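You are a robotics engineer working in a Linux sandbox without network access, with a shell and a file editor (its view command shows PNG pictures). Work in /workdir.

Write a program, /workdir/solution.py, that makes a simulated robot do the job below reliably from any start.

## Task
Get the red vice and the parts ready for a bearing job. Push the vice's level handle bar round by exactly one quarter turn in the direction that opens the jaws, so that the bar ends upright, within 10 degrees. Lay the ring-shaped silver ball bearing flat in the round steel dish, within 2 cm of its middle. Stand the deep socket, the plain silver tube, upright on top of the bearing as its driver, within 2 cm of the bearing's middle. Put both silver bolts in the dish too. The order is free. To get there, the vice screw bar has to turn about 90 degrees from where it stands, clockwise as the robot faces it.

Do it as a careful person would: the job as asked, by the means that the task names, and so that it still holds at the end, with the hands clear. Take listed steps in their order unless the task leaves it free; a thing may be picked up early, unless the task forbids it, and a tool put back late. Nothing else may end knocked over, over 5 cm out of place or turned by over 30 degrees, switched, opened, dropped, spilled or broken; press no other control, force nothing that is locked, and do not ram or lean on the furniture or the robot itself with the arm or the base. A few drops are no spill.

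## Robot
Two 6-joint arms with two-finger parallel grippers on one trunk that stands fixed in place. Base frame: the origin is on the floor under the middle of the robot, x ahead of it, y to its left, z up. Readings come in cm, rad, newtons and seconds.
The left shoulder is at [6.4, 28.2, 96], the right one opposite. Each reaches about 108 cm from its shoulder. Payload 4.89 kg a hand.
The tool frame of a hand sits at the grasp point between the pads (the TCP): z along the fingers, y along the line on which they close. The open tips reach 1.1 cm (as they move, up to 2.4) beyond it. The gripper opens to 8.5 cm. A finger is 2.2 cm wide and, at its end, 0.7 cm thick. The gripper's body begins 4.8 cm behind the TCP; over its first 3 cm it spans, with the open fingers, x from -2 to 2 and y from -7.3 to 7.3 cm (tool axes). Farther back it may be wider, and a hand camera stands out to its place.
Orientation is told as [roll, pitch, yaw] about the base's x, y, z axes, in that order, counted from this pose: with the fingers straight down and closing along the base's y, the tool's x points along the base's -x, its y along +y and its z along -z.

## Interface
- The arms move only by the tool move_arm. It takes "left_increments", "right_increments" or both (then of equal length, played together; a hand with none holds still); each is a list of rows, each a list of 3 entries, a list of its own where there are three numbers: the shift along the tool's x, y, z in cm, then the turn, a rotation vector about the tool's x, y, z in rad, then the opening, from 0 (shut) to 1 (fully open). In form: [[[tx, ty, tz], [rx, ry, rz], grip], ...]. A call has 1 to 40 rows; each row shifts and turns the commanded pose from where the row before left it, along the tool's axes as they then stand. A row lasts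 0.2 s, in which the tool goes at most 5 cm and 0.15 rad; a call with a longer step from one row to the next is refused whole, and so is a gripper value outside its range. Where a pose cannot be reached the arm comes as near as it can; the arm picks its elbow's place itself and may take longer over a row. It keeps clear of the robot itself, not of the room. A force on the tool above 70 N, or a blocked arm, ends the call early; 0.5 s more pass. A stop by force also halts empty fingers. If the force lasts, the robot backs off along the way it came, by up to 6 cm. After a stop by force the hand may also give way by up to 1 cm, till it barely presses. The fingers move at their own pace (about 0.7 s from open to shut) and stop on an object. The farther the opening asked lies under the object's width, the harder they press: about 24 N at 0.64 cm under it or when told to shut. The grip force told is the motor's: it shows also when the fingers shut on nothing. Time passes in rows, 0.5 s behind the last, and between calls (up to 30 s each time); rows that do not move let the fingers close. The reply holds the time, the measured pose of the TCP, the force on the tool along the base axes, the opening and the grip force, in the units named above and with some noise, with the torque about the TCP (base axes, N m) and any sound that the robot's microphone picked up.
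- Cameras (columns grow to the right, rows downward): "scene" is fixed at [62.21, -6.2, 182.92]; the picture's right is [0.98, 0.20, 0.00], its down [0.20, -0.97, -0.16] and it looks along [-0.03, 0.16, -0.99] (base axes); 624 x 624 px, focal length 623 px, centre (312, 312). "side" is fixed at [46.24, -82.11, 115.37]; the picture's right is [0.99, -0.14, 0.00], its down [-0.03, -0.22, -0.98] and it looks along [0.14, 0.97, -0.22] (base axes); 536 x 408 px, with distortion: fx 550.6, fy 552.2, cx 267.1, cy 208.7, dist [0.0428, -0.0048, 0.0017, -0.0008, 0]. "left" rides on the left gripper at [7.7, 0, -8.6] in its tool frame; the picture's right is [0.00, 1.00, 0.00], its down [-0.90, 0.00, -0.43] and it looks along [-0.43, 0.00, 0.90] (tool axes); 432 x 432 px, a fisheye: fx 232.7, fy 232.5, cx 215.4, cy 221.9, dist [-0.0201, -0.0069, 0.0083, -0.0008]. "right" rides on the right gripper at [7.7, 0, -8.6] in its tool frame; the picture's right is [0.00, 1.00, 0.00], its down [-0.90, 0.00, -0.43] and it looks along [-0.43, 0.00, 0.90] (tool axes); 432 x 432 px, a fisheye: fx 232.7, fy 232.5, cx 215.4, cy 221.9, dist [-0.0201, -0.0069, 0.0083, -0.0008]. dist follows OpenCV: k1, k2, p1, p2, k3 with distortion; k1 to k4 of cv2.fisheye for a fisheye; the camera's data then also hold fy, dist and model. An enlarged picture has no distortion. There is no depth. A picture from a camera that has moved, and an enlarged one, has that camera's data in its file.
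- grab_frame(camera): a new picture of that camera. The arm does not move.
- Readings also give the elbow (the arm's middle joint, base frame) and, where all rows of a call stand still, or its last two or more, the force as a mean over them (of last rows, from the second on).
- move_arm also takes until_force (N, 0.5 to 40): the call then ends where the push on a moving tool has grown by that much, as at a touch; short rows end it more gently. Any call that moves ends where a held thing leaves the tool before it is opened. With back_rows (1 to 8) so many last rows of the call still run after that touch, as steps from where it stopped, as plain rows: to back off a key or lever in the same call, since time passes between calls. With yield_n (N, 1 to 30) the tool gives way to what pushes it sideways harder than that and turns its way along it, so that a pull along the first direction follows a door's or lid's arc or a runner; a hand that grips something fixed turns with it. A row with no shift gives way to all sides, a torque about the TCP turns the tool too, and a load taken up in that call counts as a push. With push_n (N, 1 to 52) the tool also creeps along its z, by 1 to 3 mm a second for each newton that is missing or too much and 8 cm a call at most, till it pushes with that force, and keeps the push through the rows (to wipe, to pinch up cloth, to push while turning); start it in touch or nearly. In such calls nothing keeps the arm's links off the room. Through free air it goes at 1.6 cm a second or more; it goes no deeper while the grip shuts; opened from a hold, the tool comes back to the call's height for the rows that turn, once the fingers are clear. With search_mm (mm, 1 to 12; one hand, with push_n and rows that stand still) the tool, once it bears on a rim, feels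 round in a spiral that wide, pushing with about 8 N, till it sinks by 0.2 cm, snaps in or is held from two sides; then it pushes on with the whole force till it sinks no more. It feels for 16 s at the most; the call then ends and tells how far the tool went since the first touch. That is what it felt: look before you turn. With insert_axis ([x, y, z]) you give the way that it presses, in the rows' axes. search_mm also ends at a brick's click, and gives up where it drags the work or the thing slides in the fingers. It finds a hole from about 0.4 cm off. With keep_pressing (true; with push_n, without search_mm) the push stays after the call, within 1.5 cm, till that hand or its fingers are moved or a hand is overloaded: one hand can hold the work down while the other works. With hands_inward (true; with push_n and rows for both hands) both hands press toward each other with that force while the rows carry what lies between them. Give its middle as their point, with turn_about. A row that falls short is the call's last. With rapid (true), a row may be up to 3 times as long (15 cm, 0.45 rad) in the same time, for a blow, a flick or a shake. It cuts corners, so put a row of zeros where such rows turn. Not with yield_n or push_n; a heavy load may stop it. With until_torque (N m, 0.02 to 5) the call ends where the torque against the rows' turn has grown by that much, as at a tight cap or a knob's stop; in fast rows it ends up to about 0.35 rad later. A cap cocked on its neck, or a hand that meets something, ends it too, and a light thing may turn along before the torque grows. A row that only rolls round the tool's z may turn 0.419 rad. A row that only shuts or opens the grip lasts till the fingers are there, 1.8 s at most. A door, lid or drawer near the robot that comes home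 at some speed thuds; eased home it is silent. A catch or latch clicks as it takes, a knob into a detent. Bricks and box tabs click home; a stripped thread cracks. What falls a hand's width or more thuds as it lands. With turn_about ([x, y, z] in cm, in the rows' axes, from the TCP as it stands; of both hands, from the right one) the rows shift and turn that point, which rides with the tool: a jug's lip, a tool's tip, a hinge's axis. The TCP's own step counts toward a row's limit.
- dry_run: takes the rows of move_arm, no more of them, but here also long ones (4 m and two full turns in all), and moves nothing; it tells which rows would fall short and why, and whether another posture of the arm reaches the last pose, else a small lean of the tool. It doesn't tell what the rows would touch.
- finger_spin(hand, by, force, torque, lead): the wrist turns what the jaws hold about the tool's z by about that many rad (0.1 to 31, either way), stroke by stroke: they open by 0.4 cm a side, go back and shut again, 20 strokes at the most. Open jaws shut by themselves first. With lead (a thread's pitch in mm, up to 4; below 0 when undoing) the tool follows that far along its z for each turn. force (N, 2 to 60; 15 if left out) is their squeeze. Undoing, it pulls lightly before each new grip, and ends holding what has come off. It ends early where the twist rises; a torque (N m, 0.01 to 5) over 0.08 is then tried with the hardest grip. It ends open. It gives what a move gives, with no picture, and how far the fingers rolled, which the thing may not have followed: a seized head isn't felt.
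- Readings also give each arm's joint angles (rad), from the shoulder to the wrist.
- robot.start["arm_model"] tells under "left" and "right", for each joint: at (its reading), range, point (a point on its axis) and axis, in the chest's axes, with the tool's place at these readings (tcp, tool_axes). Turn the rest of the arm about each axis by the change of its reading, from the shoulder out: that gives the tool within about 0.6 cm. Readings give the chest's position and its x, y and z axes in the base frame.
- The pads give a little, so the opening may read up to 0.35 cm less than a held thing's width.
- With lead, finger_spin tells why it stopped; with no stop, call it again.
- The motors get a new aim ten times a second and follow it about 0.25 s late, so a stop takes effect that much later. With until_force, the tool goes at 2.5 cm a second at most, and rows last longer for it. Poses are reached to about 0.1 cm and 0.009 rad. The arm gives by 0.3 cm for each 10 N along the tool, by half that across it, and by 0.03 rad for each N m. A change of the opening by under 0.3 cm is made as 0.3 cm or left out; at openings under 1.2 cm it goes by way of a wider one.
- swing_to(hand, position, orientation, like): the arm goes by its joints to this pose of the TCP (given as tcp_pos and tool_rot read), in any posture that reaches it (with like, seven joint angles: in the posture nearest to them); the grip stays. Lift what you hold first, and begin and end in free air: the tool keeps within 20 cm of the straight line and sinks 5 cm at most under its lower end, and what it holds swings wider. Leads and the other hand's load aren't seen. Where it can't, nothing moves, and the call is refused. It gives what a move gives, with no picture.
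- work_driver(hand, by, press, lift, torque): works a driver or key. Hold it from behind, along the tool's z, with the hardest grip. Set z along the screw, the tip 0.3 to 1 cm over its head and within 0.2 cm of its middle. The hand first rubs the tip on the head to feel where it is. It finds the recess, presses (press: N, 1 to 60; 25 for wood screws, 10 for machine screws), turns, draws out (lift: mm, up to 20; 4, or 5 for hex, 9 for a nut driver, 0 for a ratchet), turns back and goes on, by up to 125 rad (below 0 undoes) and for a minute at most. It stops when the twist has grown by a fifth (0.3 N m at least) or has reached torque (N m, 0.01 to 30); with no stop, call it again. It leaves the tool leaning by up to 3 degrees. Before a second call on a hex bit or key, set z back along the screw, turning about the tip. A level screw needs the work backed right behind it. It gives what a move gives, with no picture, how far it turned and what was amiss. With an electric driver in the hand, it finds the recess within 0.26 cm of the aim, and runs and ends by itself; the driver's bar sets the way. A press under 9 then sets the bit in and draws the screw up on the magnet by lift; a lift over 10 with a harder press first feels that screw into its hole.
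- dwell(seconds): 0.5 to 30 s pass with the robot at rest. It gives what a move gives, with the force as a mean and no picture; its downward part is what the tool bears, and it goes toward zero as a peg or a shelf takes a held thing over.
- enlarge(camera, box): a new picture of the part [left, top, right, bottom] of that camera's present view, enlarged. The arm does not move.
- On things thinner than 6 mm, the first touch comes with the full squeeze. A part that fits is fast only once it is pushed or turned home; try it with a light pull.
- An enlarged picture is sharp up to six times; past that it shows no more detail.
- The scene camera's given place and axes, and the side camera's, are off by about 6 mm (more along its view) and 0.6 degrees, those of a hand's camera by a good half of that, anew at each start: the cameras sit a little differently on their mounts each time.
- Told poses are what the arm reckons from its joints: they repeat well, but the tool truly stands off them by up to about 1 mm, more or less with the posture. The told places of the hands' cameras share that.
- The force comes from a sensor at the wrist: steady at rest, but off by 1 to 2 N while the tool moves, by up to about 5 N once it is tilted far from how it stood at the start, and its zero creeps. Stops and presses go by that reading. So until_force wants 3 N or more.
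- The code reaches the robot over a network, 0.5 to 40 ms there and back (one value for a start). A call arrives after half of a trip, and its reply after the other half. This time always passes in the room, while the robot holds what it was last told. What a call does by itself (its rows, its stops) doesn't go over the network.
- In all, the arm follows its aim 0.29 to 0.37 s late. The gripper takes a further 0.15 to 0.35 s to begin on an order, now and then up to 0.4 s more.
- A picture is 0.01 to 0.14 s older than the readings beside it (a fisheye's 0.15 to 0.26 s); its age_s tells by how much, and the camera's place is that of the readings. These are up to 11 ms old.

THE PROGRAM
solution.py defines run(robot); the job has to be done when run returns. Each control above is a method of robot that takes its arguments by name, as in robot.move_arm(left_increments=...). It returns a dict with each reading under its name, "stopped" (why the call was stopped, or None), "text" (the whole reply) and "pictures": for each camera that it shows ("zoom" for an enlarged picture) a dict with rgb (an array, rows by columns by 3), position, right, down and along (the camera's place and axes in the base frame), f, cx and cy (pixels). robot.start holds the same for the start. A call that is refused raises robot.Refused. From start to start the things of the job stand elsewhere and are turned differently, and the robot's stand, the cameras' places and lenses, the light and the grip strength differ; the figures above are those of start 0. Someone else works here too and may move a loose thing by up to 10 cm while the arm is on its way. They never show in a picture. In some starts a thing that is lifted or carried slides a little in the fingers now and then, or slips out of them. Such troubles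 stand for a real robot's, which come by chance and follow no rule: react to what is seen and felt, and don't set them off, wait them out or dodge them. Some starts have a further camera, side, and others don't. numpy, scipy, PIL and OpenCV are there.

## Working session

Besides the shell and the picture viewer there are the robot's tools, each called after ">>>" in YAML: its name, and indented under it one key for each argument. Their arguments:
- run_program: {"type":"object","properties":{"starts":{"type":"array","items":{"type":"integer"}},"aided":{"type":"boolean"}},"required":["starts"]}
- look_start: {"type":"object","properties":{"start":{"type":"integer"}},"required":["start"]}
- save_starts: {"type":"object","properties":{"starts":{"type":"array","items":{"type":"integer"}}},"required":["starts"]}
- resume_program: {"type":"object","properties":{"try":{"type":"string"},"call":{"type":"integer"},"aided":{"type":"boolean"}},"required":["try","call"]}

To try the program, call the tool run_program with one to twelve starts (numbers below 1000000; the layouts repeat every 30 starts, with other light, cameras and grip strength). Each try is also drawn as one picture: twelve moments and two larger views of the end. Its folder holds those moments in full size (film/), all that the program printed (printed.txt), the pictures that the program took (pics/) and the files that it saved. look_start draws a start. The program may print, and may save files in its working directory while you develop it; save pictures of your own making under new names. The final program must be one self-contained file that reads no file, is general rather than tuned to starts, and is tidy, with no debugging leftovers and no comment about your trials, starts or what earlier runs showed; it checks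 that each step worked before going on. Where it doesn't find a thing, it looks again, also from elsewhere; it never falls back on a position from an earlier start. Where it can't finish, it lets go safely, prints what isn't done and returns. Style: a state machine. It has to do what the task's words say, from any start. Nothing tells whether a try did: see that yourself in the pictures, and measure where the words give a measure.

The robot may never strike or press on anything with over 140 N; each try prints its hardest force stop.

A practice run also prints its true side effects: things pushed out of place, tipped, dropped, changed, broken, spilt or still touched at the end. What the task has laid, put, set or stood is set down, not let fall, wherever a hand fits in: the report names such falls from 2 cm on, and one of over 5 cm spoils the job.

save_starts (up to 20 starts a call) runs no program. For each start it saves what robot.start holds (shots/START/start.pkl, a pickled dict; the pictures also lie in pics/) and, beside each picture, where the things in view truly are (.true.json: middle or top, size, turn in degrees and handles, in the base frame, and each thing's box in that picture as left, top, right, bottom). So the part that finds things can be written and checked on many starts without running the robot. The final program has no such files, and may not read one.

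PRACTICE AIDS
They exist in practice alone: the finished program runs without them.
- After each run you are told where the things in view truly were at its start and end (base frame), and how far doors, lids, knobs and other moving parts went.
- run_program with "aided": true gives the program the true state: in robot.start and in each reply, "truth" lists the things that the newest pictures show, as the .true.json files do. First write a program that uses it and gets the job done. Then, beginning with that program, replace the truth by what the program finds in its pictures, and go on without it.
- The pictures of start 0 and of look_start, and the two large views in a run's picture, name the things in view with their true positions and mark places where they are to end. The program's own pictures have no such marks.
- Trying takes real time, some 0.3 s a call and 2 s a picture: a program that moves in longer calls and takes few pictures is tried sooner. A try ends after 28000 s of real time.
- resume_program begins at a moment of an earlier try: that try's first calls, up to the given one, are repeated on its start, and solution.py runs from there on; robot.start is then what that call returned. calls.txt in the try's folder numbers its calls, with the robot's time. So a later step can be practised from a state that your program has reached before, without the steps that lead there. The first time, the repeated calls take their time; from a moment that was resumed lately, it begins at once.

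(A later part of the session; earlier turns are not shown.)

View /workdir/dev/m0.png

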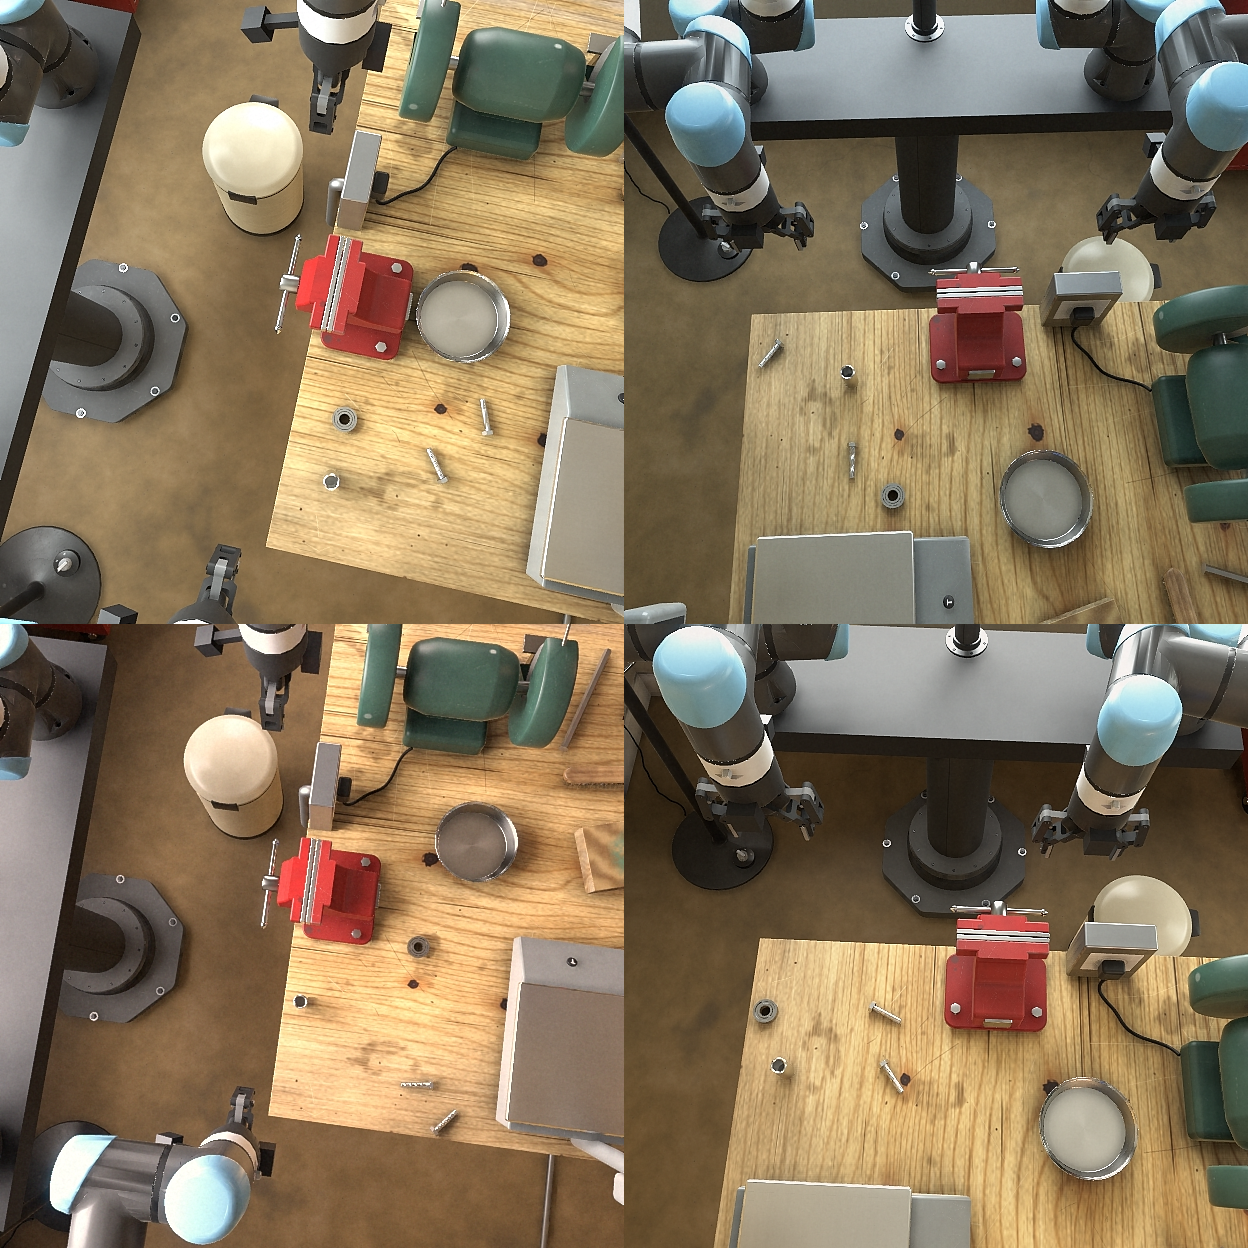

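View /workdir/dev/m4.png

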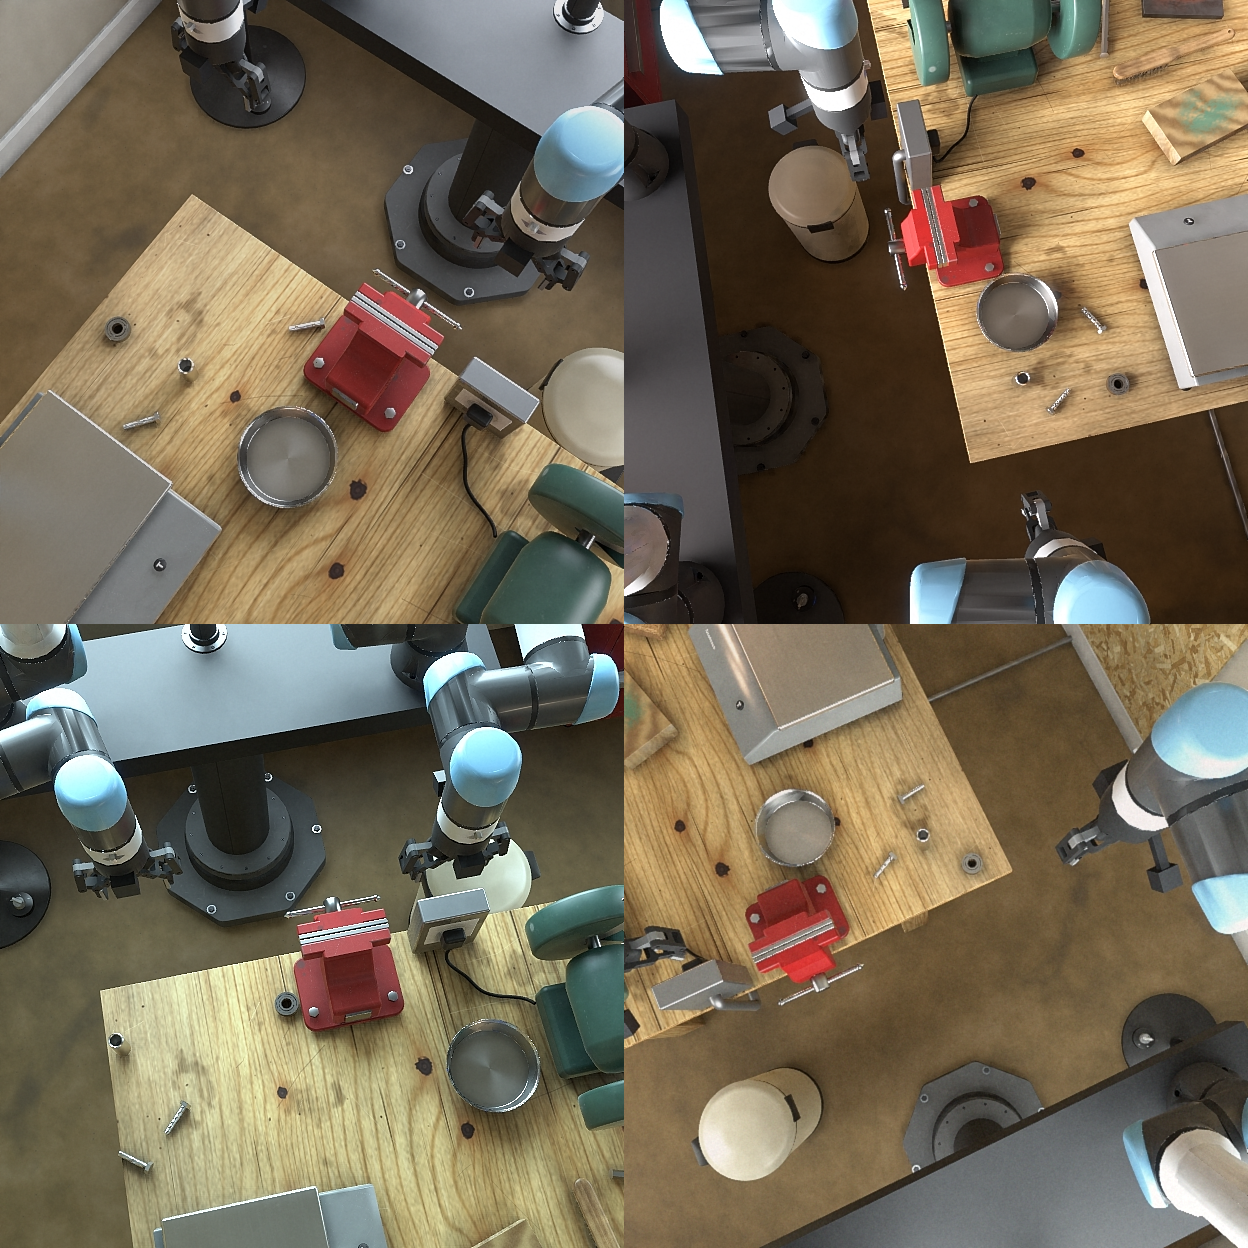

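View /workdir/dev/m8.png

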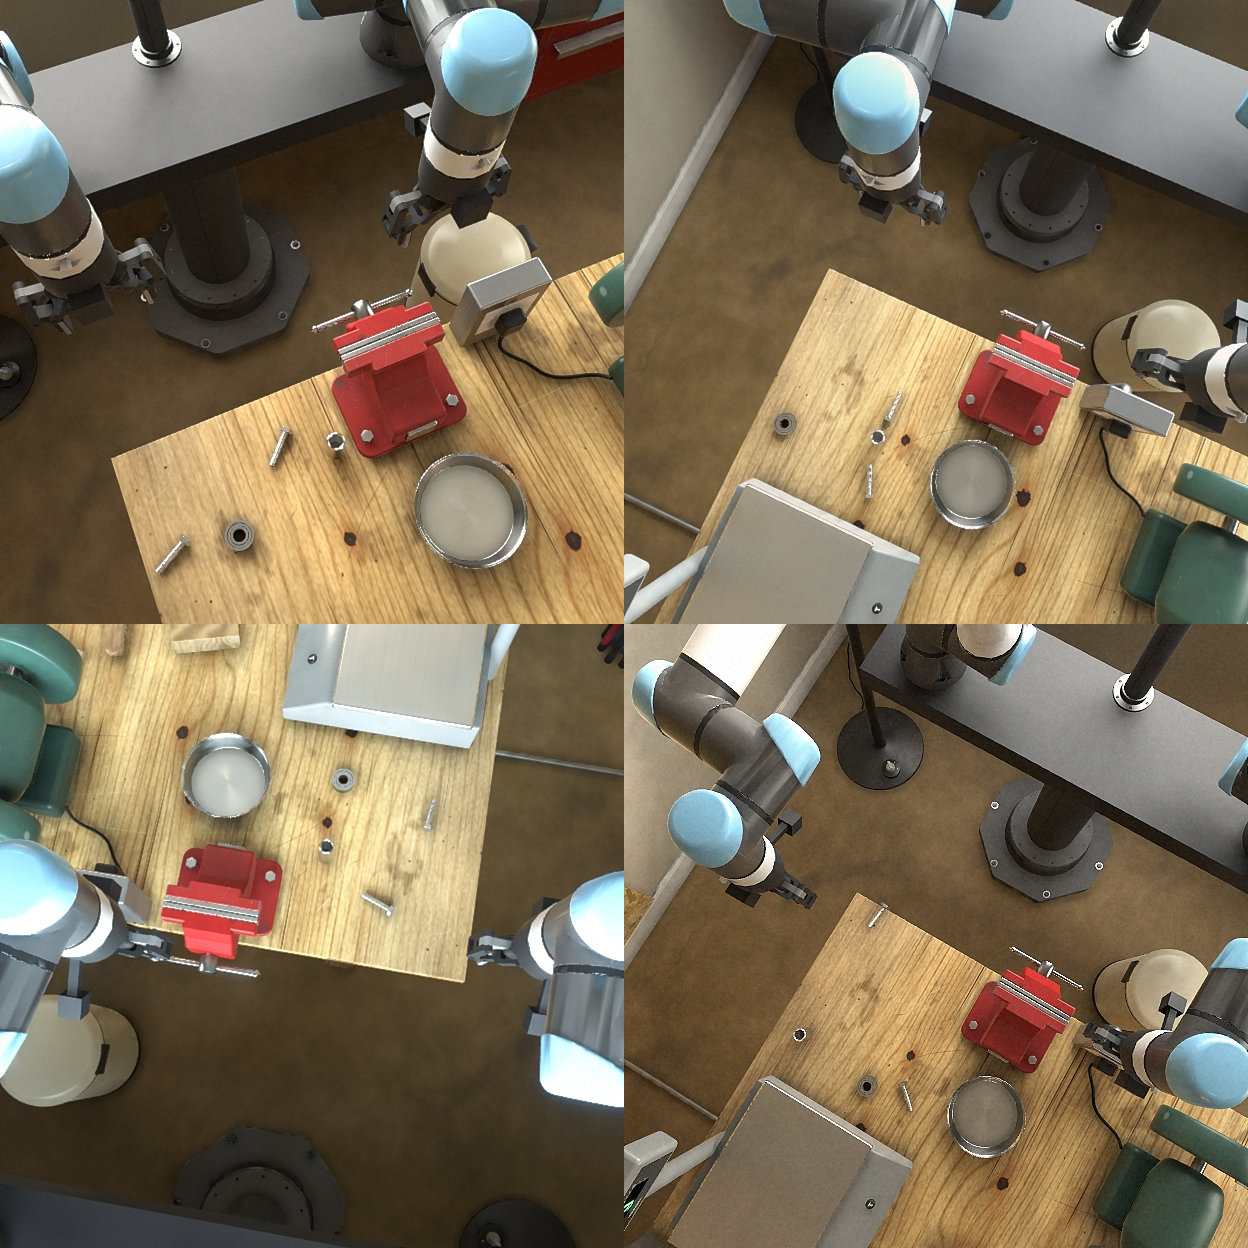

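View /workdir/dev/m12.png

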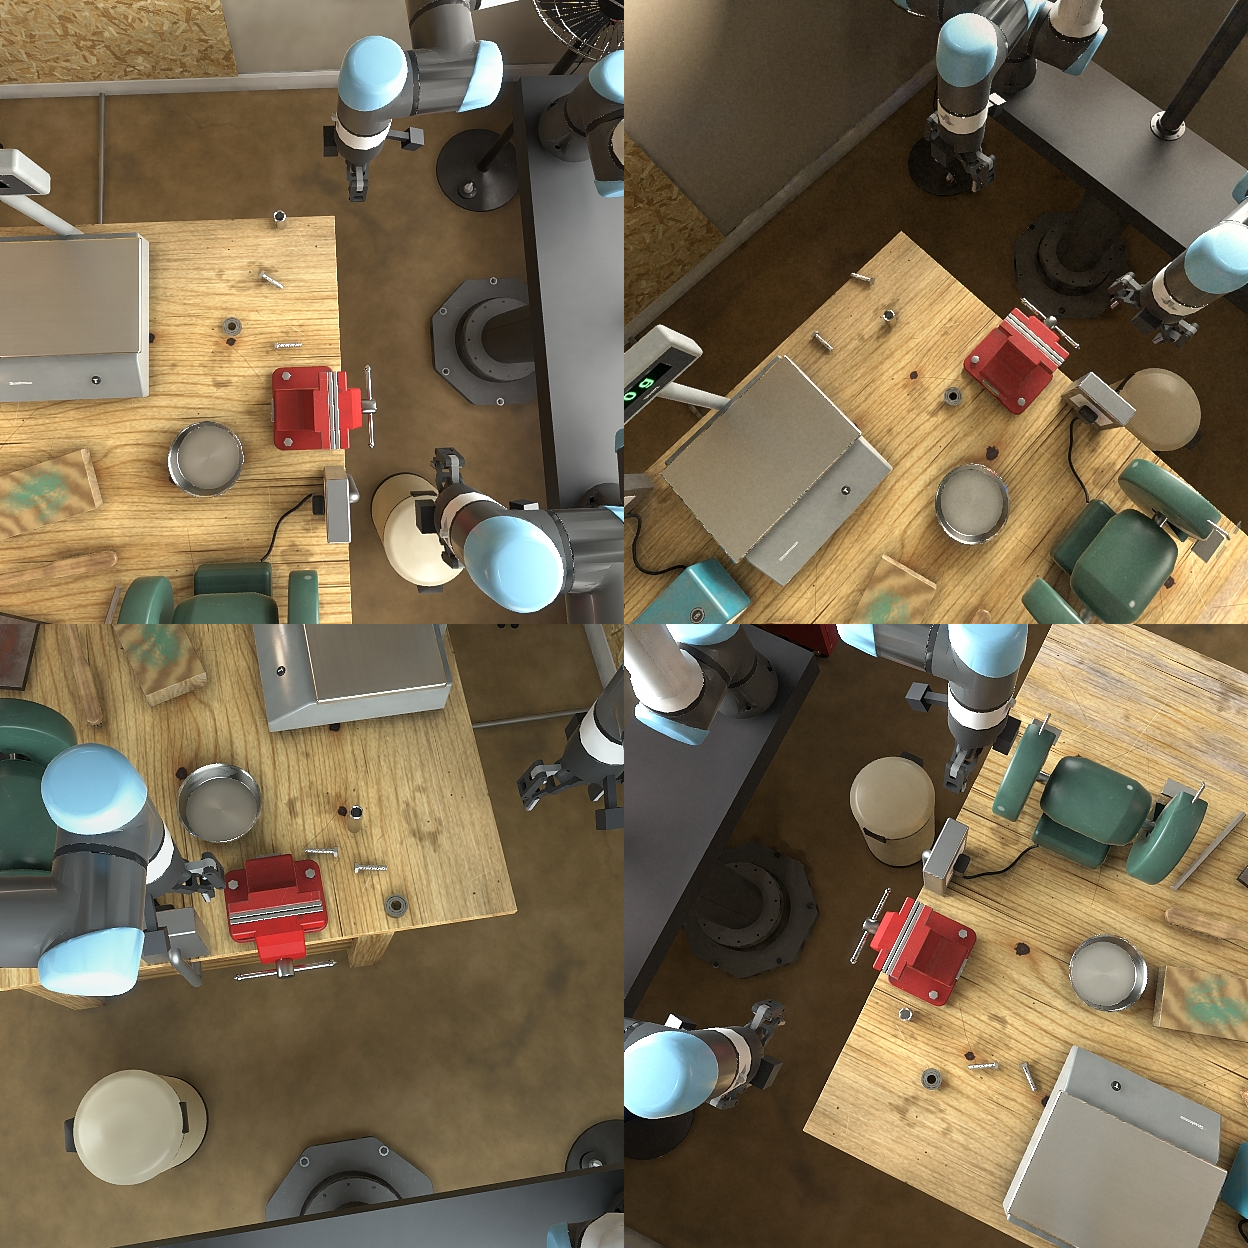

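View /workdir/dev/m16.png

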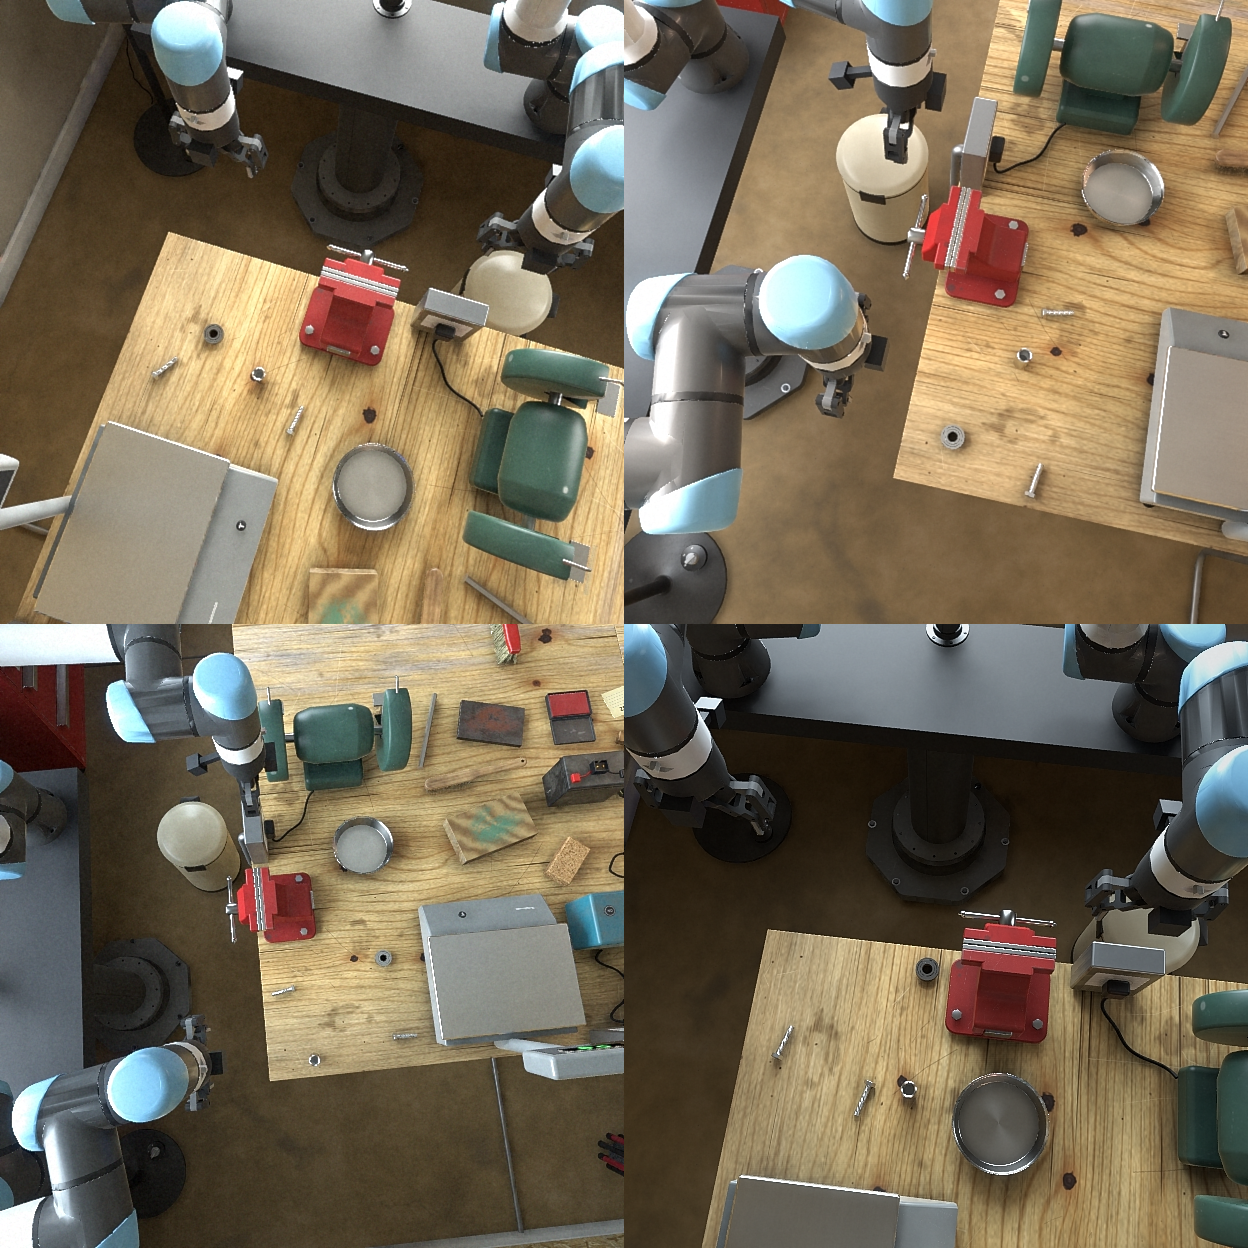

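```bash
cd /workdir; cat > dev/base.py <<'E'
import numpy as np, cv2, pickle
from scipy.spatial.transform import Rotation as Rot
R0=np.diag([-1.,1,-1])
def rpy(r): return Rot.from_euler('xyz',r).as_matrix()@R0
class B:
    def __init__(s,robot):
        s.r=robot; s.last=robot.start; s.g={'left':1.,'right':1.}; s.n=0; s.log=[]
    def pose(s,h): return np.array(s.last[h+'_tcp_pos']),rpy(s.last[h+'_tool_rot'])
    def go(s,h,p,R=None,g=None,step=4.5,**kw):
        p0,Ra=s.pose(h)
        R=Ra if R is None else R
        if g is not None: s.g[h]=g
        p=np.array(p,float)
        rv=Rot.from_matrix(Ra.T@R).as_rotvec()
        n=int(max(1,np.ceil(np.linalg.norm(p-p0)/step),np.ceil(np.linalg.norm(rv)/0.14)))
        rows=[];Rc=Ra
        for i in range(n):
            rows.append([(Rc.T@(p-p0)/n).tolist(),(rv/n).tolist(),s.g[h]])
            Rc=Rc@Rot.from_rotvec(rv/n).as_matrix()
        for k in range(0,n,40):
            s.last=s.r.move_arm(**{h+'_increments':rows[k:k+40]},**kw)
        print(h,'->',p,'got',s.last[h+'_tcp_pos'],s.last[h+'_tool_rot'],'w',s.last[h+'_width'],'F',s.last[h+'_force'],s.last['stopped'],list(s.last.get('pictures',{})))
        return s.last
    def keep(s,name,r):
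        s.log.append((name,r)); pickle.dump(s.log,open('log.pkl','wb')); return r
    def grab(s,cam,name): return s.keep(name,s.r.grab_frame(camera=cam))
    def zoom(s,cam,P,rad,name):
        pic=s.r.start['pictures'][cam] if cam in('scene','side') else s.r.grab_frame(camera=cam)['pictures'][cam]
        u,v=proj(pic,np.array(P,float)); d=np.linalg.norm(np.array(P)-pic['position']); k=rad*pic['f']/d
        return s.keep(name,s.r.enlarge(camera=cam,box=[int(u-k),int(v-k),int(u+k),int(v+k)]))
def proj(pic,P):
    d=P-pic['position']; x,y,z=d@pic['right'],d@pic['down'],d@pic['along']
    if pic.get('model')=='fisheye':
        r=np.hypot(x,y)+1e-12; t=np.arctan2(r,z); k=pic['dist']; td=t*(1+k[0]*t**2+k[1]*t**4+k[2]*t**6+k[3]*t**8)
        return np.stack([pic['f']*td*x/r+pic['cx'],pic['fy']*td*y/r+pic['cy']],-1)
    x,y=x/z,y/z
    if pic.get('model')=='radial':
        k1,k2,p1,p2,k3=pic['dist']; r2=x*x+y*y; a=1+k1*r2+k2*r2**2+k3*r2**3
        x,y=x*a+2*p1*x*y+p2*(r2+2*x*x),y*a+p1*(r2+2*y*y)+2*p2*x*y
    return np.stack([pic['f']*x+pic['cx'],pic.get('fy',pic['f'])*y+pic['cy']],-1)
E
cat > dev/p1.py <<'E'
def run(robot):
    b=B(robot)
    r=b.zoom('side',[62,12,87],13,'side_vice'); print(r['text']); print({k:(v.shape if k=='rgb' else v) for k,v in r['pictures']['zoom'].items()}); print(list(r))
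    b.zoom('scene',[66,12,87],14,'sc_vice')
    b.zoom('scene',[83.2,12.7,82],9,'sc_dish')
    b.zoom('scene',[68,-12,82],8,'sc_parts')
    b.zoom('scene',[87,-7,81],8,'sc_bolts')
    b.go('right',[55,-35,105],rpy([0,0,0]))
    print(b.last['text'])
    b.zoom('side',[55,-35,114],13,'side_grip0')
    b.go('right',[55,-35,105],rpy([0,0,np.pi/2-0.18]))
    for g in (1,0.6,0.3,0):
        b.go('right',[55,-35,105],rpy([0,0,np.pi/2-0.18]),g=g)
        b.last=robot.dwell(seconds=1)
        b.zoom('side',[55,-35,110],10,f'side_grip90_{g}')
    b.go('right',[68,-10,97],rpy([0,0,0]),g=1)
    b.grab('right','r_parts')
    r=b.zoom('right',[68,-7.2,81],4,'r_bearing'); print(r['text']); print({k:(v.shape if k=='rgb' else v) for k,v in r['pictures']['zoom'].items()})
    b.zoom('right',[67.8,-16.7,83],5,'r_socket')
    b.go('right',[84,-10,95],rpy([0,0,0]),g=1)
    b.grab('right','r_bolts')
    b.zoom('right',[83.9,-11.2,81],4,'r_bolt')
    r=robot.dry_run(right_increments=[[[-20,20,10],[0,0,0],1]]); print(r)
    b.go('right',[55,-35,105],rpy([0,0,0]))
    b.go('left',[83,12.7,105],rpy([0,0,0]))
    b.go('left',[83,12.7,98],rpy([0,0,0]))
    b.grab('left','l_dish')
    b.zoom('left',[83.2,12.7,82],9,'l_dishz')
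    b.grab('side','side_arm'); b.grab('scene','scene_arm')
    b.go('left',[83,12.7,105],rpy([0,0,0]))
    b.go('left',[50,12,105],rpy([0,0,0]))
    b.go('left',[48,12,95],rpy([0,0,0]))
    b.grab('left','l_vice')
    b.zoom('left',[55,12,85],11,'l_vicez')
E
cat dev/base.py dev/p1.py > solution.py
```

```text
(no output)
```

>>> run_program:
  starts: [0]
  aided: true

```text
start 0: the program crashed; ended at 1 s after 7 calls; force stops 0; side effects: none; picture: runs/002_start0/film.png
truly, at the start (base frame, cm): vice screw bar middle [55.0, 12.0, 84.6], turned to 0.0 degrees (shut 0.0, open 200.0); ball bearing race middle [68.1, -7.2, 80.6], turned 40.0 degrees; steel parts dish middle [83.2, 12.7, 82.1], turned 3.0 degrees; deep socket middle [67.8, -16.7, 83.0], turned -99.0 degrees; bolt middle [83.9, -11.2, 80.9], turned 125.0 degrees; bolt middle [90.3, -2.1, 80.9], turned 108.0 degrees; bench grinder plug middle [64.9, 29.5, 88.5], turned 90.0 degrees; vice jaw middle [62.5, 12.0, 87.0], slid to 0.0 (shut 0.0, open 8.0); bench grinder cord middle [71.3, 33.9, 81.2]; bench grinder wheels middle [83.0, 50.0, 92.5], turned to 0.0 degrees (shut 0.0, open 180.0)
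truly, at the end (base frame, cm): vice screw bar middle [55.0, 12.0, 84.6], turned to 0.0 degrees (shut 0.0, open 200.0); ball bearing race middle [68.1, -7.2, 80.6], turned 40.0 degrees; steel parts dish middle [83.2, 12.7, 82.1], turned 3.0 degrees; deep socket middle [67.8, -16.7, 83.0], turned -99.0 degrees; bolt middle [83.9, -11.2, 80.9], turned 125.0 degrees; bolt middle [90.3, -2.1, 80.9], turned 108.0 degrees; bench grinder plug middle [64.9, 29.5, 88.5], turned 90.0 degrees; vice jaw middle [62.5, 12.0, 87.0], slid to 0.0 (shut 0.0, open 8.0); bench grinder cord middle [71.3, 33.9, 81.2]; bench grinder wheels middle [83.0, 50.0, 92.5], turned to 0.0 degrees (shut 0.0, open 180.0)
truly, parts that move: vice screw bar turns from 0 (shut) to 200 (open) degrees: 0 at the start, 0 to 0 on the way, 0 at the end; vice jaw slides from 0 (shut) to 80 (open) mm: 0 at the start, 0 to 0 on the way, 0 at the end; bench grinder wheels turns from 0 (shut) to 180 (open) degrees: 0 at the start, 0 to 0 on the way, 0 at the end
2.85 times; it has an f, cx and cy of its own
{'position': array([ 46.24, -82.11, 115.37]), 'right': array([ 0.9896, -0.144 ,  0.    ]), 'down': array([-0.0317, -0.2178, -0.9755]), 'along': array([ 0.1404,  0.9653, -0.2201]), 'f': 1568.8, 'cx': 236.8, 'cy': 101.4, 'age_s': 0.092, 'rgb': (408, 536, 3)}
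['stopped', 'text', '2.85 times; it has an f, cx and cy of its own', 'truth', 'pictures']
right -> [ 55. -35. 105.] got [55.05, -34.99, 105.04] [0.002, 0.0, -0.002] w 8.51 F [-0.1, -0.1, 0.9] None []
time_s: 1.5
left_tcp_pos: [57.19, 30.11, 114.13]
left_tool_rot: [0.0, 0.0, 0.0]
left_force: [0.1, 0.0, -0.1]
left_torque: [-0.01, 0.01, 0.0]
left_width: 8.51
left_finger_force: 0.1
left_joint angles: [-0.03, 0.037, 0.0, 1.538, 1.574, 1.571, -0.031]
left_elbow: [7.58, 41.31, 138.5]
right_tcp_pos: [55.05, -34.99, 105.04]
right_tool_rot: [0.002, 0.0, -0.002]
right_force: [-0.1, -0.1, 0.9]
right_torque: [0.01, 0.0, 0.01]
right_width: 8.51
right_finger_force: 0.0
right_joint angles: [-0.133, -0.01, 0.0, 1.819, 1.81, 1.569, -0.131]
right_elbow: [5.71, -41.29, 138.51]
right joints allow a turn about the tool's z of: [3.142, -2.793]
chest position: [0.01, 0.01, 96.0]
chest axes: [[1.0, -0.0001, 0.0], [0.0001, 1.0, 0.0], [0.0, 0.0, 1.0]]
Traceback (most recent call last):
  File "solution.py", line 50, in run
    b.zoom('side',[55,-35,114],13,'side_grip0')
    ~~~~~~^^^^^^^^^^^^^^^^^^^^^^^^^^^^^^^^^^^^^
  File "solution.py", line 30, in zoom
    return s.keep(name,s.r.enlarge(camera=cam,box=[int(u-k),int(v-k),int(u+k),int(v+k)]))
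                       ~~~~~~~~~~~^^^^^^^^^^^^^^^^^^^^^^^^^^^^^^^^^^^^^^^^^^^^^^^^^^^^^^
Refused: -48 is not a number from 0 to 408
```

```bash
cd /workdir; python3 - <<'E'
s=open('dev/base.py').read()
s=s.replace("box=[int(u-k),int(v-k),int(u+k),int(v+k)]","box=[max(0,int(u-k)),max(0,int(v-k)),min(pic['rgb'].shape[1],int(u+k)),min(pic['rgb'].shape[0],int(v+k))]")
open('dev/base.py','w').write(s)
s=open('dev/p1.py').read()
s=s.replace("[55,-35,105],rpy([0,0,np.pi","[55,-35,97],rpy([0,0,np.pi").replace("[55,-35,110],10","[55,-35,102],10").replace("b.go('right',[55,-35,105],rpy([0,0,0]))\n    print","b.go('right',[55,-35,94],rpy([0,0,0]))\n    print").replace("[55,-35,114],13","[55,-35,104],13")
open('dev/p1.py','w').write(s)
E
cat dev/base.py dev/p1.py > solution.py
```

```text
(no output)
```

>>> run_program:
  starts: [0]
  aided: true

```text
start 0: the program ran to its end; ended at 31 s after 45 calls; force stops 0; side effects: none; picture: runs/003_start0/film.png
truly, at the start (base frame, cm): vice screw bar middle [55.0, 12.0, 84.6], turned to 0.0 degrees (shut 0.0, open 200.0); ball bearing race middle [68.1, -7.2, 80.6], turned 40.0 degrees; steel parts dish middle [83.2, 12.7, 82.1], turned 3.0 degrees; deep socket middle [67.8, -16.7, 83.0], turned -99.0 degrees; bolt middle [83.9, -11.2, 80.9], turned 125.0 degrees; bolt middle [90.3, -2.1, 80.9], turned 108.0 degrees; bench grinder plug middle [64.9, 29.5, 88.5], turned 90.0 degrees; vice jaw middle [62.5, 12.0, 87.0], slid to 0.0 (shut 0.0, open 8.0); bench grinder cord middle [71.3, 33.9, 81.2]; bench grinder wheels middle [83.0, 50.0, 92.5], turned to 0.0 degrees (shut 0.0, open 180.0)
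truly, at the end (base frame, cm): vice screw bar middle [55.0, 12.0, 84.6], turned to 0.0 degrees (shut 0.0, open 200.0); ball bearing race middle [68.1, -7.2, 80.6], turned 40.0 degrees; steel parts dish middle [83.2, 12.7, 82.1], turned 3.0 degrees; deep socket middle [67.8, -16.7, 83.0], turned -99.0 degrees; bolt middle [83.9, -11.2, 80.9], turned 125.0 degrees; bolt middle [90.3, -2.1, 80.9], turned 108.0 degrees; vice jaw middle [62.5, 12.0, 87.0], slid to 0.0 (shut 0.0, open 8.0); bench grinder plug middle [64.9, 29.5, 88.5], turned 90.0 degrees; bench grinder cord middle [71.3, 33.9, 81.2]
truly, parts that move: vice screw bar turns from 0 (shut) to 200 (open) degrees: 0 at the start, 0 to 0 on the way, 0 at the end; vice jaw slides from 0 (shut) to 80 (open) mm: 0 at the start, 0 to 0 on the way, 0 at the end; bench grinder wheels turns from 0 (shut) to 180 (open) degrees: 0 at the start, 0 to 0 on the way, 0 at the end; shop scale tare button slides from 0 (shut) to 2 (open) mm: -0 at the start, -0 to -0 on the way, -0 at the end
 reaches the last pose from here)', 'truth': [{'name': 'vice screw bar', 'centre': [55.0, 12.0, 84.6], 'handles': [[54.8, 12.0, 84.6]], 'moves': 'turns', 'axis': [1.0, 0.0, 0.0], 'pivot': [56.6, 12.0, 84.6], 'now': 0.0, 'shut_open': [0.0, 200.0]}, {'name': 'ball bearing race', 'centre': [68.1, -7.2, 80.6], 'size': [4.0, 3.9, 1.2], 'yaw': 40.0, 'tilt': 0, 'foot_top_z': [80.0, 81.2]}, {'name': 'steel parts dish', 'centre': [83.2, 12.7, 82.1], 'size': [15.0, 14.6, 4.2], 'yaw': 3.0, 'tilt': 0, 'foot_top_z': [80.0, 84.2]}, {'name': 'deep socket', 'centre': [67.8, -16.7, 83.0], 'size': [2.5, 2.5, 6.0], 'yaw': -99.0, 'tilt': 0, 'foot_top_z': [80.0, 86.0]}, {'name': 'bolt', 'centre': [83.9, -11.2, 80.9], 'size': [5.8, 2.0, 1.7], 'yaw': 125.0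, 'tilt': 0, 'foot_top_z': [80.0, 81.7]}, {'name': 'bolt', 'centre': [90.3, -2.1, 80.9], 'size': [5.8, 2.0, 1.7], 'yaw': 108.0, 'tilt': 0, 'foot_top_z': [80.0, 81.7]}, {'name': 'bench grinder plug', 'centre': [64.9, 29.5, 88.5], 'size': [3.6, 4.0, 4.3], 'yaw': 90.0, 'tilt': 90, 'foot_top_z': [86.5, 90.5]}, {'name': 'shop scale tare button', 'centre': [109.0, 4.8, 86.4], 'handles': [[109.0, 4.9, 86.6]], 'moves': 'slides', 'axis': [0.0, -0.51, -0.86], 'now': -0.0, 'shut_open': [0.0, 0.2]}, {'name': 'shop scale', 'centre': [115.0, -9.5, 101.0], 'size': [32.0, 36.0, 42.0], 'yaw': 180.0, 'tilt': 0, 'foot_top_z': [80.0, 122.0]}, {'name': 'vice jaw', 'centre': [62.5, 12.0, 87.0], 'moves': 'slides', 'axis': [-1.0, 0.0, 0.0], 'now': 0.0, 'shut_open': [0.0, 8.0]}, {'name': 'bench grinder cord', 'centre': [71.3, 33.9, 81.2], 'corners': [[66.4, 29.3, 81.3], [77.5, 41.5, 82.0], [77.5, 41.5, 82.0], [65.9, 29.6, 84.1]], 'top_z': 85.5}, {'name': 'bench grinder wheels', 'centre': [83.0, 50.0, 92.5], 'moves': 'turns', 'axis': [-1.0, 0.0, 0.0], 'pivot': [83.0, 50.0, 92.5], 'now': 0.0, 'shut_open': [0.0, 180.0]}], 'pictures': {}}
right -> [ 55. -35. 105.] got [55.14, -34.96, 105.13] [-0.003, 0.0, 0.002] w 8.51 F [-0.1, 0.0, 0.3] None []
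left -> [ 83.   12.7 105. ] got [82.98, 12.62, 105.0] [0.002, 0.0, -0.002] w 8.51 F [0.4, 0.6, -0.1] None []
left -> [83.  12.7 98. ] got [83.0, 12.72, 98.07] [0.0, 0.0, 0.0] w 8.51 F [-0.3, -0.1, 0.1] None []
left -> [ 83.   12.7 105. ] got [83.03, 12.71, 104.92] [0.0, -0.002, 0.0] w 8.51 F [0.3, 0.4, -0.6] None []
left -> [ 50.  12. 105.] got [49.93, 11.99, 105.11] [0.0, -0.004, 0.0] w 8.51 F [0.7, 0.1, -0.9] None []
left -> [48. 12. 95.] got [48.0, 11.92, 94.98] [0.0, 0.0, 0.0] w 8.51 F [0.1, -0.1, 0.0] None []
```

```bash
cd /workdir; ls runs/003_start0 runs/003_start0/pics; cut -c1-400 runs/003_start0/printed.txt | grep -v "^left_\|^right_\|^chest"; head -20 runs/003_start0/calls.txt | cut -c1-200
cat > dev/mont.py <<'E'
import sys,pickle,numpy as np
from PIL import Image
def mont(ims,out,cols=3,size=None):
    ims=[Image.fromarray(i) if isinstance(i,np.ndarray) else (Image.open(i).convert('RGB') if isinstance(i,str) else i) for i in ims]
    if size: ims=[i.resize((int(i.width*size/max(i.size)),int(i.height*size/max(i.size))),Image.LANCZOS) for i in ims]
    w=max(i.width for i in ims);h=max(i.height for i in ims)
    M=Image.new('RGB',(w*min(cols,len(ims)),h*((len(ims)+cols-1)//cols)))
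    for k,i in enumerate(ims): M.paste(i,((k%cols)*w,(k//cols)*h))
    M.save(out)
E
python3 -c "
import sys; sys.path.insert(0,'dev')
from mont import *
L=dict(pickle.load(open('runs/003_start0/log.pkl','rb')))
g=lambda n:list(L[n]['pictures'].values())[0]['rgb']
for n in L: p=list(L[n]['pictures'].values())[0]; print(n,p['rgb'].shape,p['f'],p['cx'],p['cy'],p['along'])
mont([g(n) for n in ['side_grip0','side_grip90_1','side_grip90_0.6','side_grip90_0.3','side_grip90_0','side_vice']],'dev/a.png')
mont([g(n) for n in ['sc_vice','sc_dish','sc_parts','sc_bolts']],'dev/b.png',2)
mont([g(n) for n in ['r_parts','r_bearing','r_socket','r_bolts','r_bolt','l_dish','l_dishz','l_vice','l_vicez']],'dev/c.png',3)
"
```

```text
runs/003_start0:
calls.txt
film
film.png
log.pkl
pics
printed.txt
solution.py

runs/003_start0/pics:
000_left.json
000_left.png
000_right.json
000_right.png
000_scene.json
000_scene.png
000_side.json
000_side.png
001_zoom.json
001_zoom.png
002_zoom.json
002_zoom.png
003_zoom.json
003_zoom.png
004_zoom.json
004_zoom.png
005_zoom.json
005_zoom.png
007_zoom.json
007_zoom.png
012_zoom.json
012_zoom.png
015_zoom.json
015_zoom.png
019_zoom.json
019_zoom.png
022_zoom.json
022_zoom.png
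025_right.json
025_right.png
026_right.json
026_right.png
027_zoom.json
027_zoom.png
028_right.json
028_right.png
029_zoom.json
029_zoom.png
031_right.json
031_right.png
032_right.json
032_right.png
033_zoom.json
033_zoom.png
039_left.json
039_left.png
040_left.json
040_left.png
041_zoom.json
041_zoom.png
042_side.json
042_side.png
043_scene.json
043_scene.png
047_left.json
047_left.png
048_left.json
048_left.png
049_zoom.json
049_zoom.png
2.85 times; it has an f, cx and cy of its own
{'position': array([ 46.24, -82.11, 115.37]), 'right': array([ 0.9896, -0.144 ,  0.    ]), 'down': array([-0.0317, -0.2178, -0.9755]), 'along': array([ 0.1404,  0.9653, -0.2201]), 'f': 1568.8, 'cx': 236.8, 'cy': 101.4, 'age_s': 0.095, 'rgb': (408, 536, 3)}
['stopped', 'text', '2.85 times; it has an f, cx and cy of its own', 'truth', 'pictures']
right -> [ 55. -35.  94.] got [55.06, -34.98, 94.01] [0.002, 0.0, -0.002] w 8.51 F [-0.3, 0.1, 0.9] None []
time_s: 1.8
right joints allow a turn about the tool's z of: [3.142, -2.793]
right -> [ 55. -35.  97.] got [54.95, -34.97, 97.05] [-0.006, 0.005, 1.393] w 8.51 F [0.3, -0.2, 0.1] None []
right -> [ 55. -35.  97.] got [54.98, -35.07, 96.94] [0.007, 0.0, 1.391] w 8.51 F [0.3, 0.1, 0.8] None []
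right -> [ 55. -35.  97.] got [55.08, -34.97, 97.07] [-0.002, -0.002, 1.391] w 5.11 F [0.4, 0.1, 0.1] None []
right -> [ 55. -35.  97.] got [54.94, -35.0, 96.97] [-0.002, -0.002, 1.391] w 2.53 F [0.4, 0.3, 0.3] None []
right -> [ 55. -35.  97.] got [54.94, -35.0, 96.97] [-0.002, -0.002, 1.391] w 0.0 F [0.5, 0.1, 0.3] None []
right -> [ 68. -10.  97.] got [68.03, -9.98, 96.94] [0.0, 0.002, -0.002] w 8.51 F [-0.1, -0.3, 0.1] None []
5.66 times; it has an f, cx and cy of its own
{'position': array([ 60.36, -10.12, 105.73]), 'right': array([ 6.e-04,  1.e+00, -8.e-04]), 'down': array([ 9.033e-01, -2.000e-04,  4.291e-01]), 'along': array([ 4.291e-01, -9.000e-04, -9.033e-01]), 'f': 1317.3, 'cx': 58.4, 'cy': 419.8, 'age_s': 0.171, 'rgb': (432, 432, 3)}
right -> [ 84. -10.  95.] got [84.0, -10.05, 94.91] [0.002, 0.004, 0.0] w 8.51 F [0.1, -0.2, 0.5] None []
{'stopped': None, 'text': 'right hand would fall short: row 1 (row 1: joint 3 at its end (1 is at the shoulder); short by 23.5 cm and 0.0 rad; no clear posture reaches the last pose from here)', 'right hand would fall short': 'row 1 (row 1: joint 3 at its end (1 is at the shoulder); short by 23.5 cm and 0.0 rad; no clear posture reaches the last pose from here)', 'truth': [{'name': 'vice screw bar
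right -> [ 55. -35. 105.] got [55.14, -34.96, 105.13] [-0.003, 0.0, 0.002] w 8.51 F [-0.1, 0.0, 0.3] None []
left -> [ 83.   12.7 105. ] got [82.98, 12.62, 105.0] [0.002, 0.0, -0.002] w 8.51 F [0.4, 0.6, -0.1] None []
left -> [83.  12.7 98. ] got [83.0, 12.72, 98.07] [0.0, 0.0, 0.0] w 8.51 F [-0.3, -0.1, 0.1] None []
left -> [ 83.   12.7 105. ] got [83.03, 12.71, 104.92] [0.0, -0.002, 0.0] w 8.51 F [0.3, 0.4, -0.6] None []
left -> [ 50.  12. 105.] got [49.93, 11.99, 105.11] [0.0, -0.004, 0.0] w 8.51 F [0.7, 0.1, -0.9] None []
left -> [48. 12. 95.] got [48.0, 11.92, 94.98] [0.0, 0.0, 0.0] w 8.51 F [0.1, -0.1, 0.0] None []
1 0.1 s enlarge
2 0.1 s enlarge
3 0.1 s enlarge
4 0.1 s enlarge
5 0.1 s enlarge
6 1.8 s move_arm
7 1.8 s enlarge
8 4.5 s move_arm
9 5.3 s move_arm
10 6.8 s dwell
11 6.8 s enlarge
12 8.3 s move_arm
13 9.8 s dwell
14 9.8 s enlarge
15 11.3 s move_arm
16 12.8 s dwell
17 12.8 s enlarge
18 14.2 s move_arm
19 15.8 s dwell
20 15.8 s enlarge
side_vice (408, 536, 3) 1568.8 236.8 101.4 [ 0.1404  0.9653 -0.2201]
sc_vice (624, 624, 3) 2184.0 147.2 350.6 [-0.0325  0.1553 -0.9873]
sc_dish (624, 624, 3) 3633.3 -554.0 244.9 [-0.0325  0.1553 -0.9873]
sc_parts (624, 624, 3) 3926.9 135.5 -592.5 [-0.0325  0.1553 -0.9873]
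sc_bolts (624, 624, 3) 4092.2 -676.5 -584.6 [-0.0325  0.1553 -0.9873]
side_grip0 (408, 536, 3) 777.3 239.2 196.3 [ 0.1404  0.9653 -0.2201]
side_grip90_1 (408, 536, 3) 1018.2 230.3 154.2 [ 0.1404  0.9653 -0.2201]
side_grip90_0.6 (408, 536, 3) 1018.2 230.3 154.2 [ 0.1404  0.9653 -0.2201]
side_grip90_0.3 (408, 536, 3) 1018.2 230.3 154.2 [ 0.1404  0.9653 -0.2201]
side_grip90_0 (408, 536, 3) 1018.2 230.3 154.2 [ 0.1404  0.9653 -0.2201]
r_parts (432, 432, 3) 232.7 215.4 221.9 [ 0.429  -0.0013 -0.9033]
r_bearing (432, 432, 3) 1317.3 58.4 419.8 [ 4.291e-01 -9.000e-04 -9.033e-01]
r_socket (432, 432, 3) 932.8 497.7 349.1 [ 4.292e-01 -5.000e-04 -9.032e-01]
r_bolts (432, 432, 3) 232.7 215.4 221.9 [ 0.4277  0.0017 -0.904 ]
r_bolt (432, 432, 3) 1233.6 274.6 372.0 [ 0.4278  0.0017 -0.9039]
l_dish (432, 432, 3) 232.7 215.4 221.9 [ 4.302e-01 -5.000e-04 -9.027e-01]
l_dishz (432, 432, 3) 538.7 217.0 309.9 [ 4.302e-01 -5.000e-04 -9.027e-01]
side_arm (408, 536, 3) 550.6 267.1 208.7 [ 0.1404  0.9653 -0.2201]
scene_arm (624, 624, 3) 623.0 312.0 312.0 [-0.0325  0.1553 -0.9873]
l_vice (432, 432, 3) 232.7 215.4 221.9 [ 4.305e-01 -2.000e-04 -9.026e-01]
l_vicez (432, 432, 3) 346.6 214.3 105.4 [ 4.306e-01 -3.000e-04 -9.026e-01]
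```

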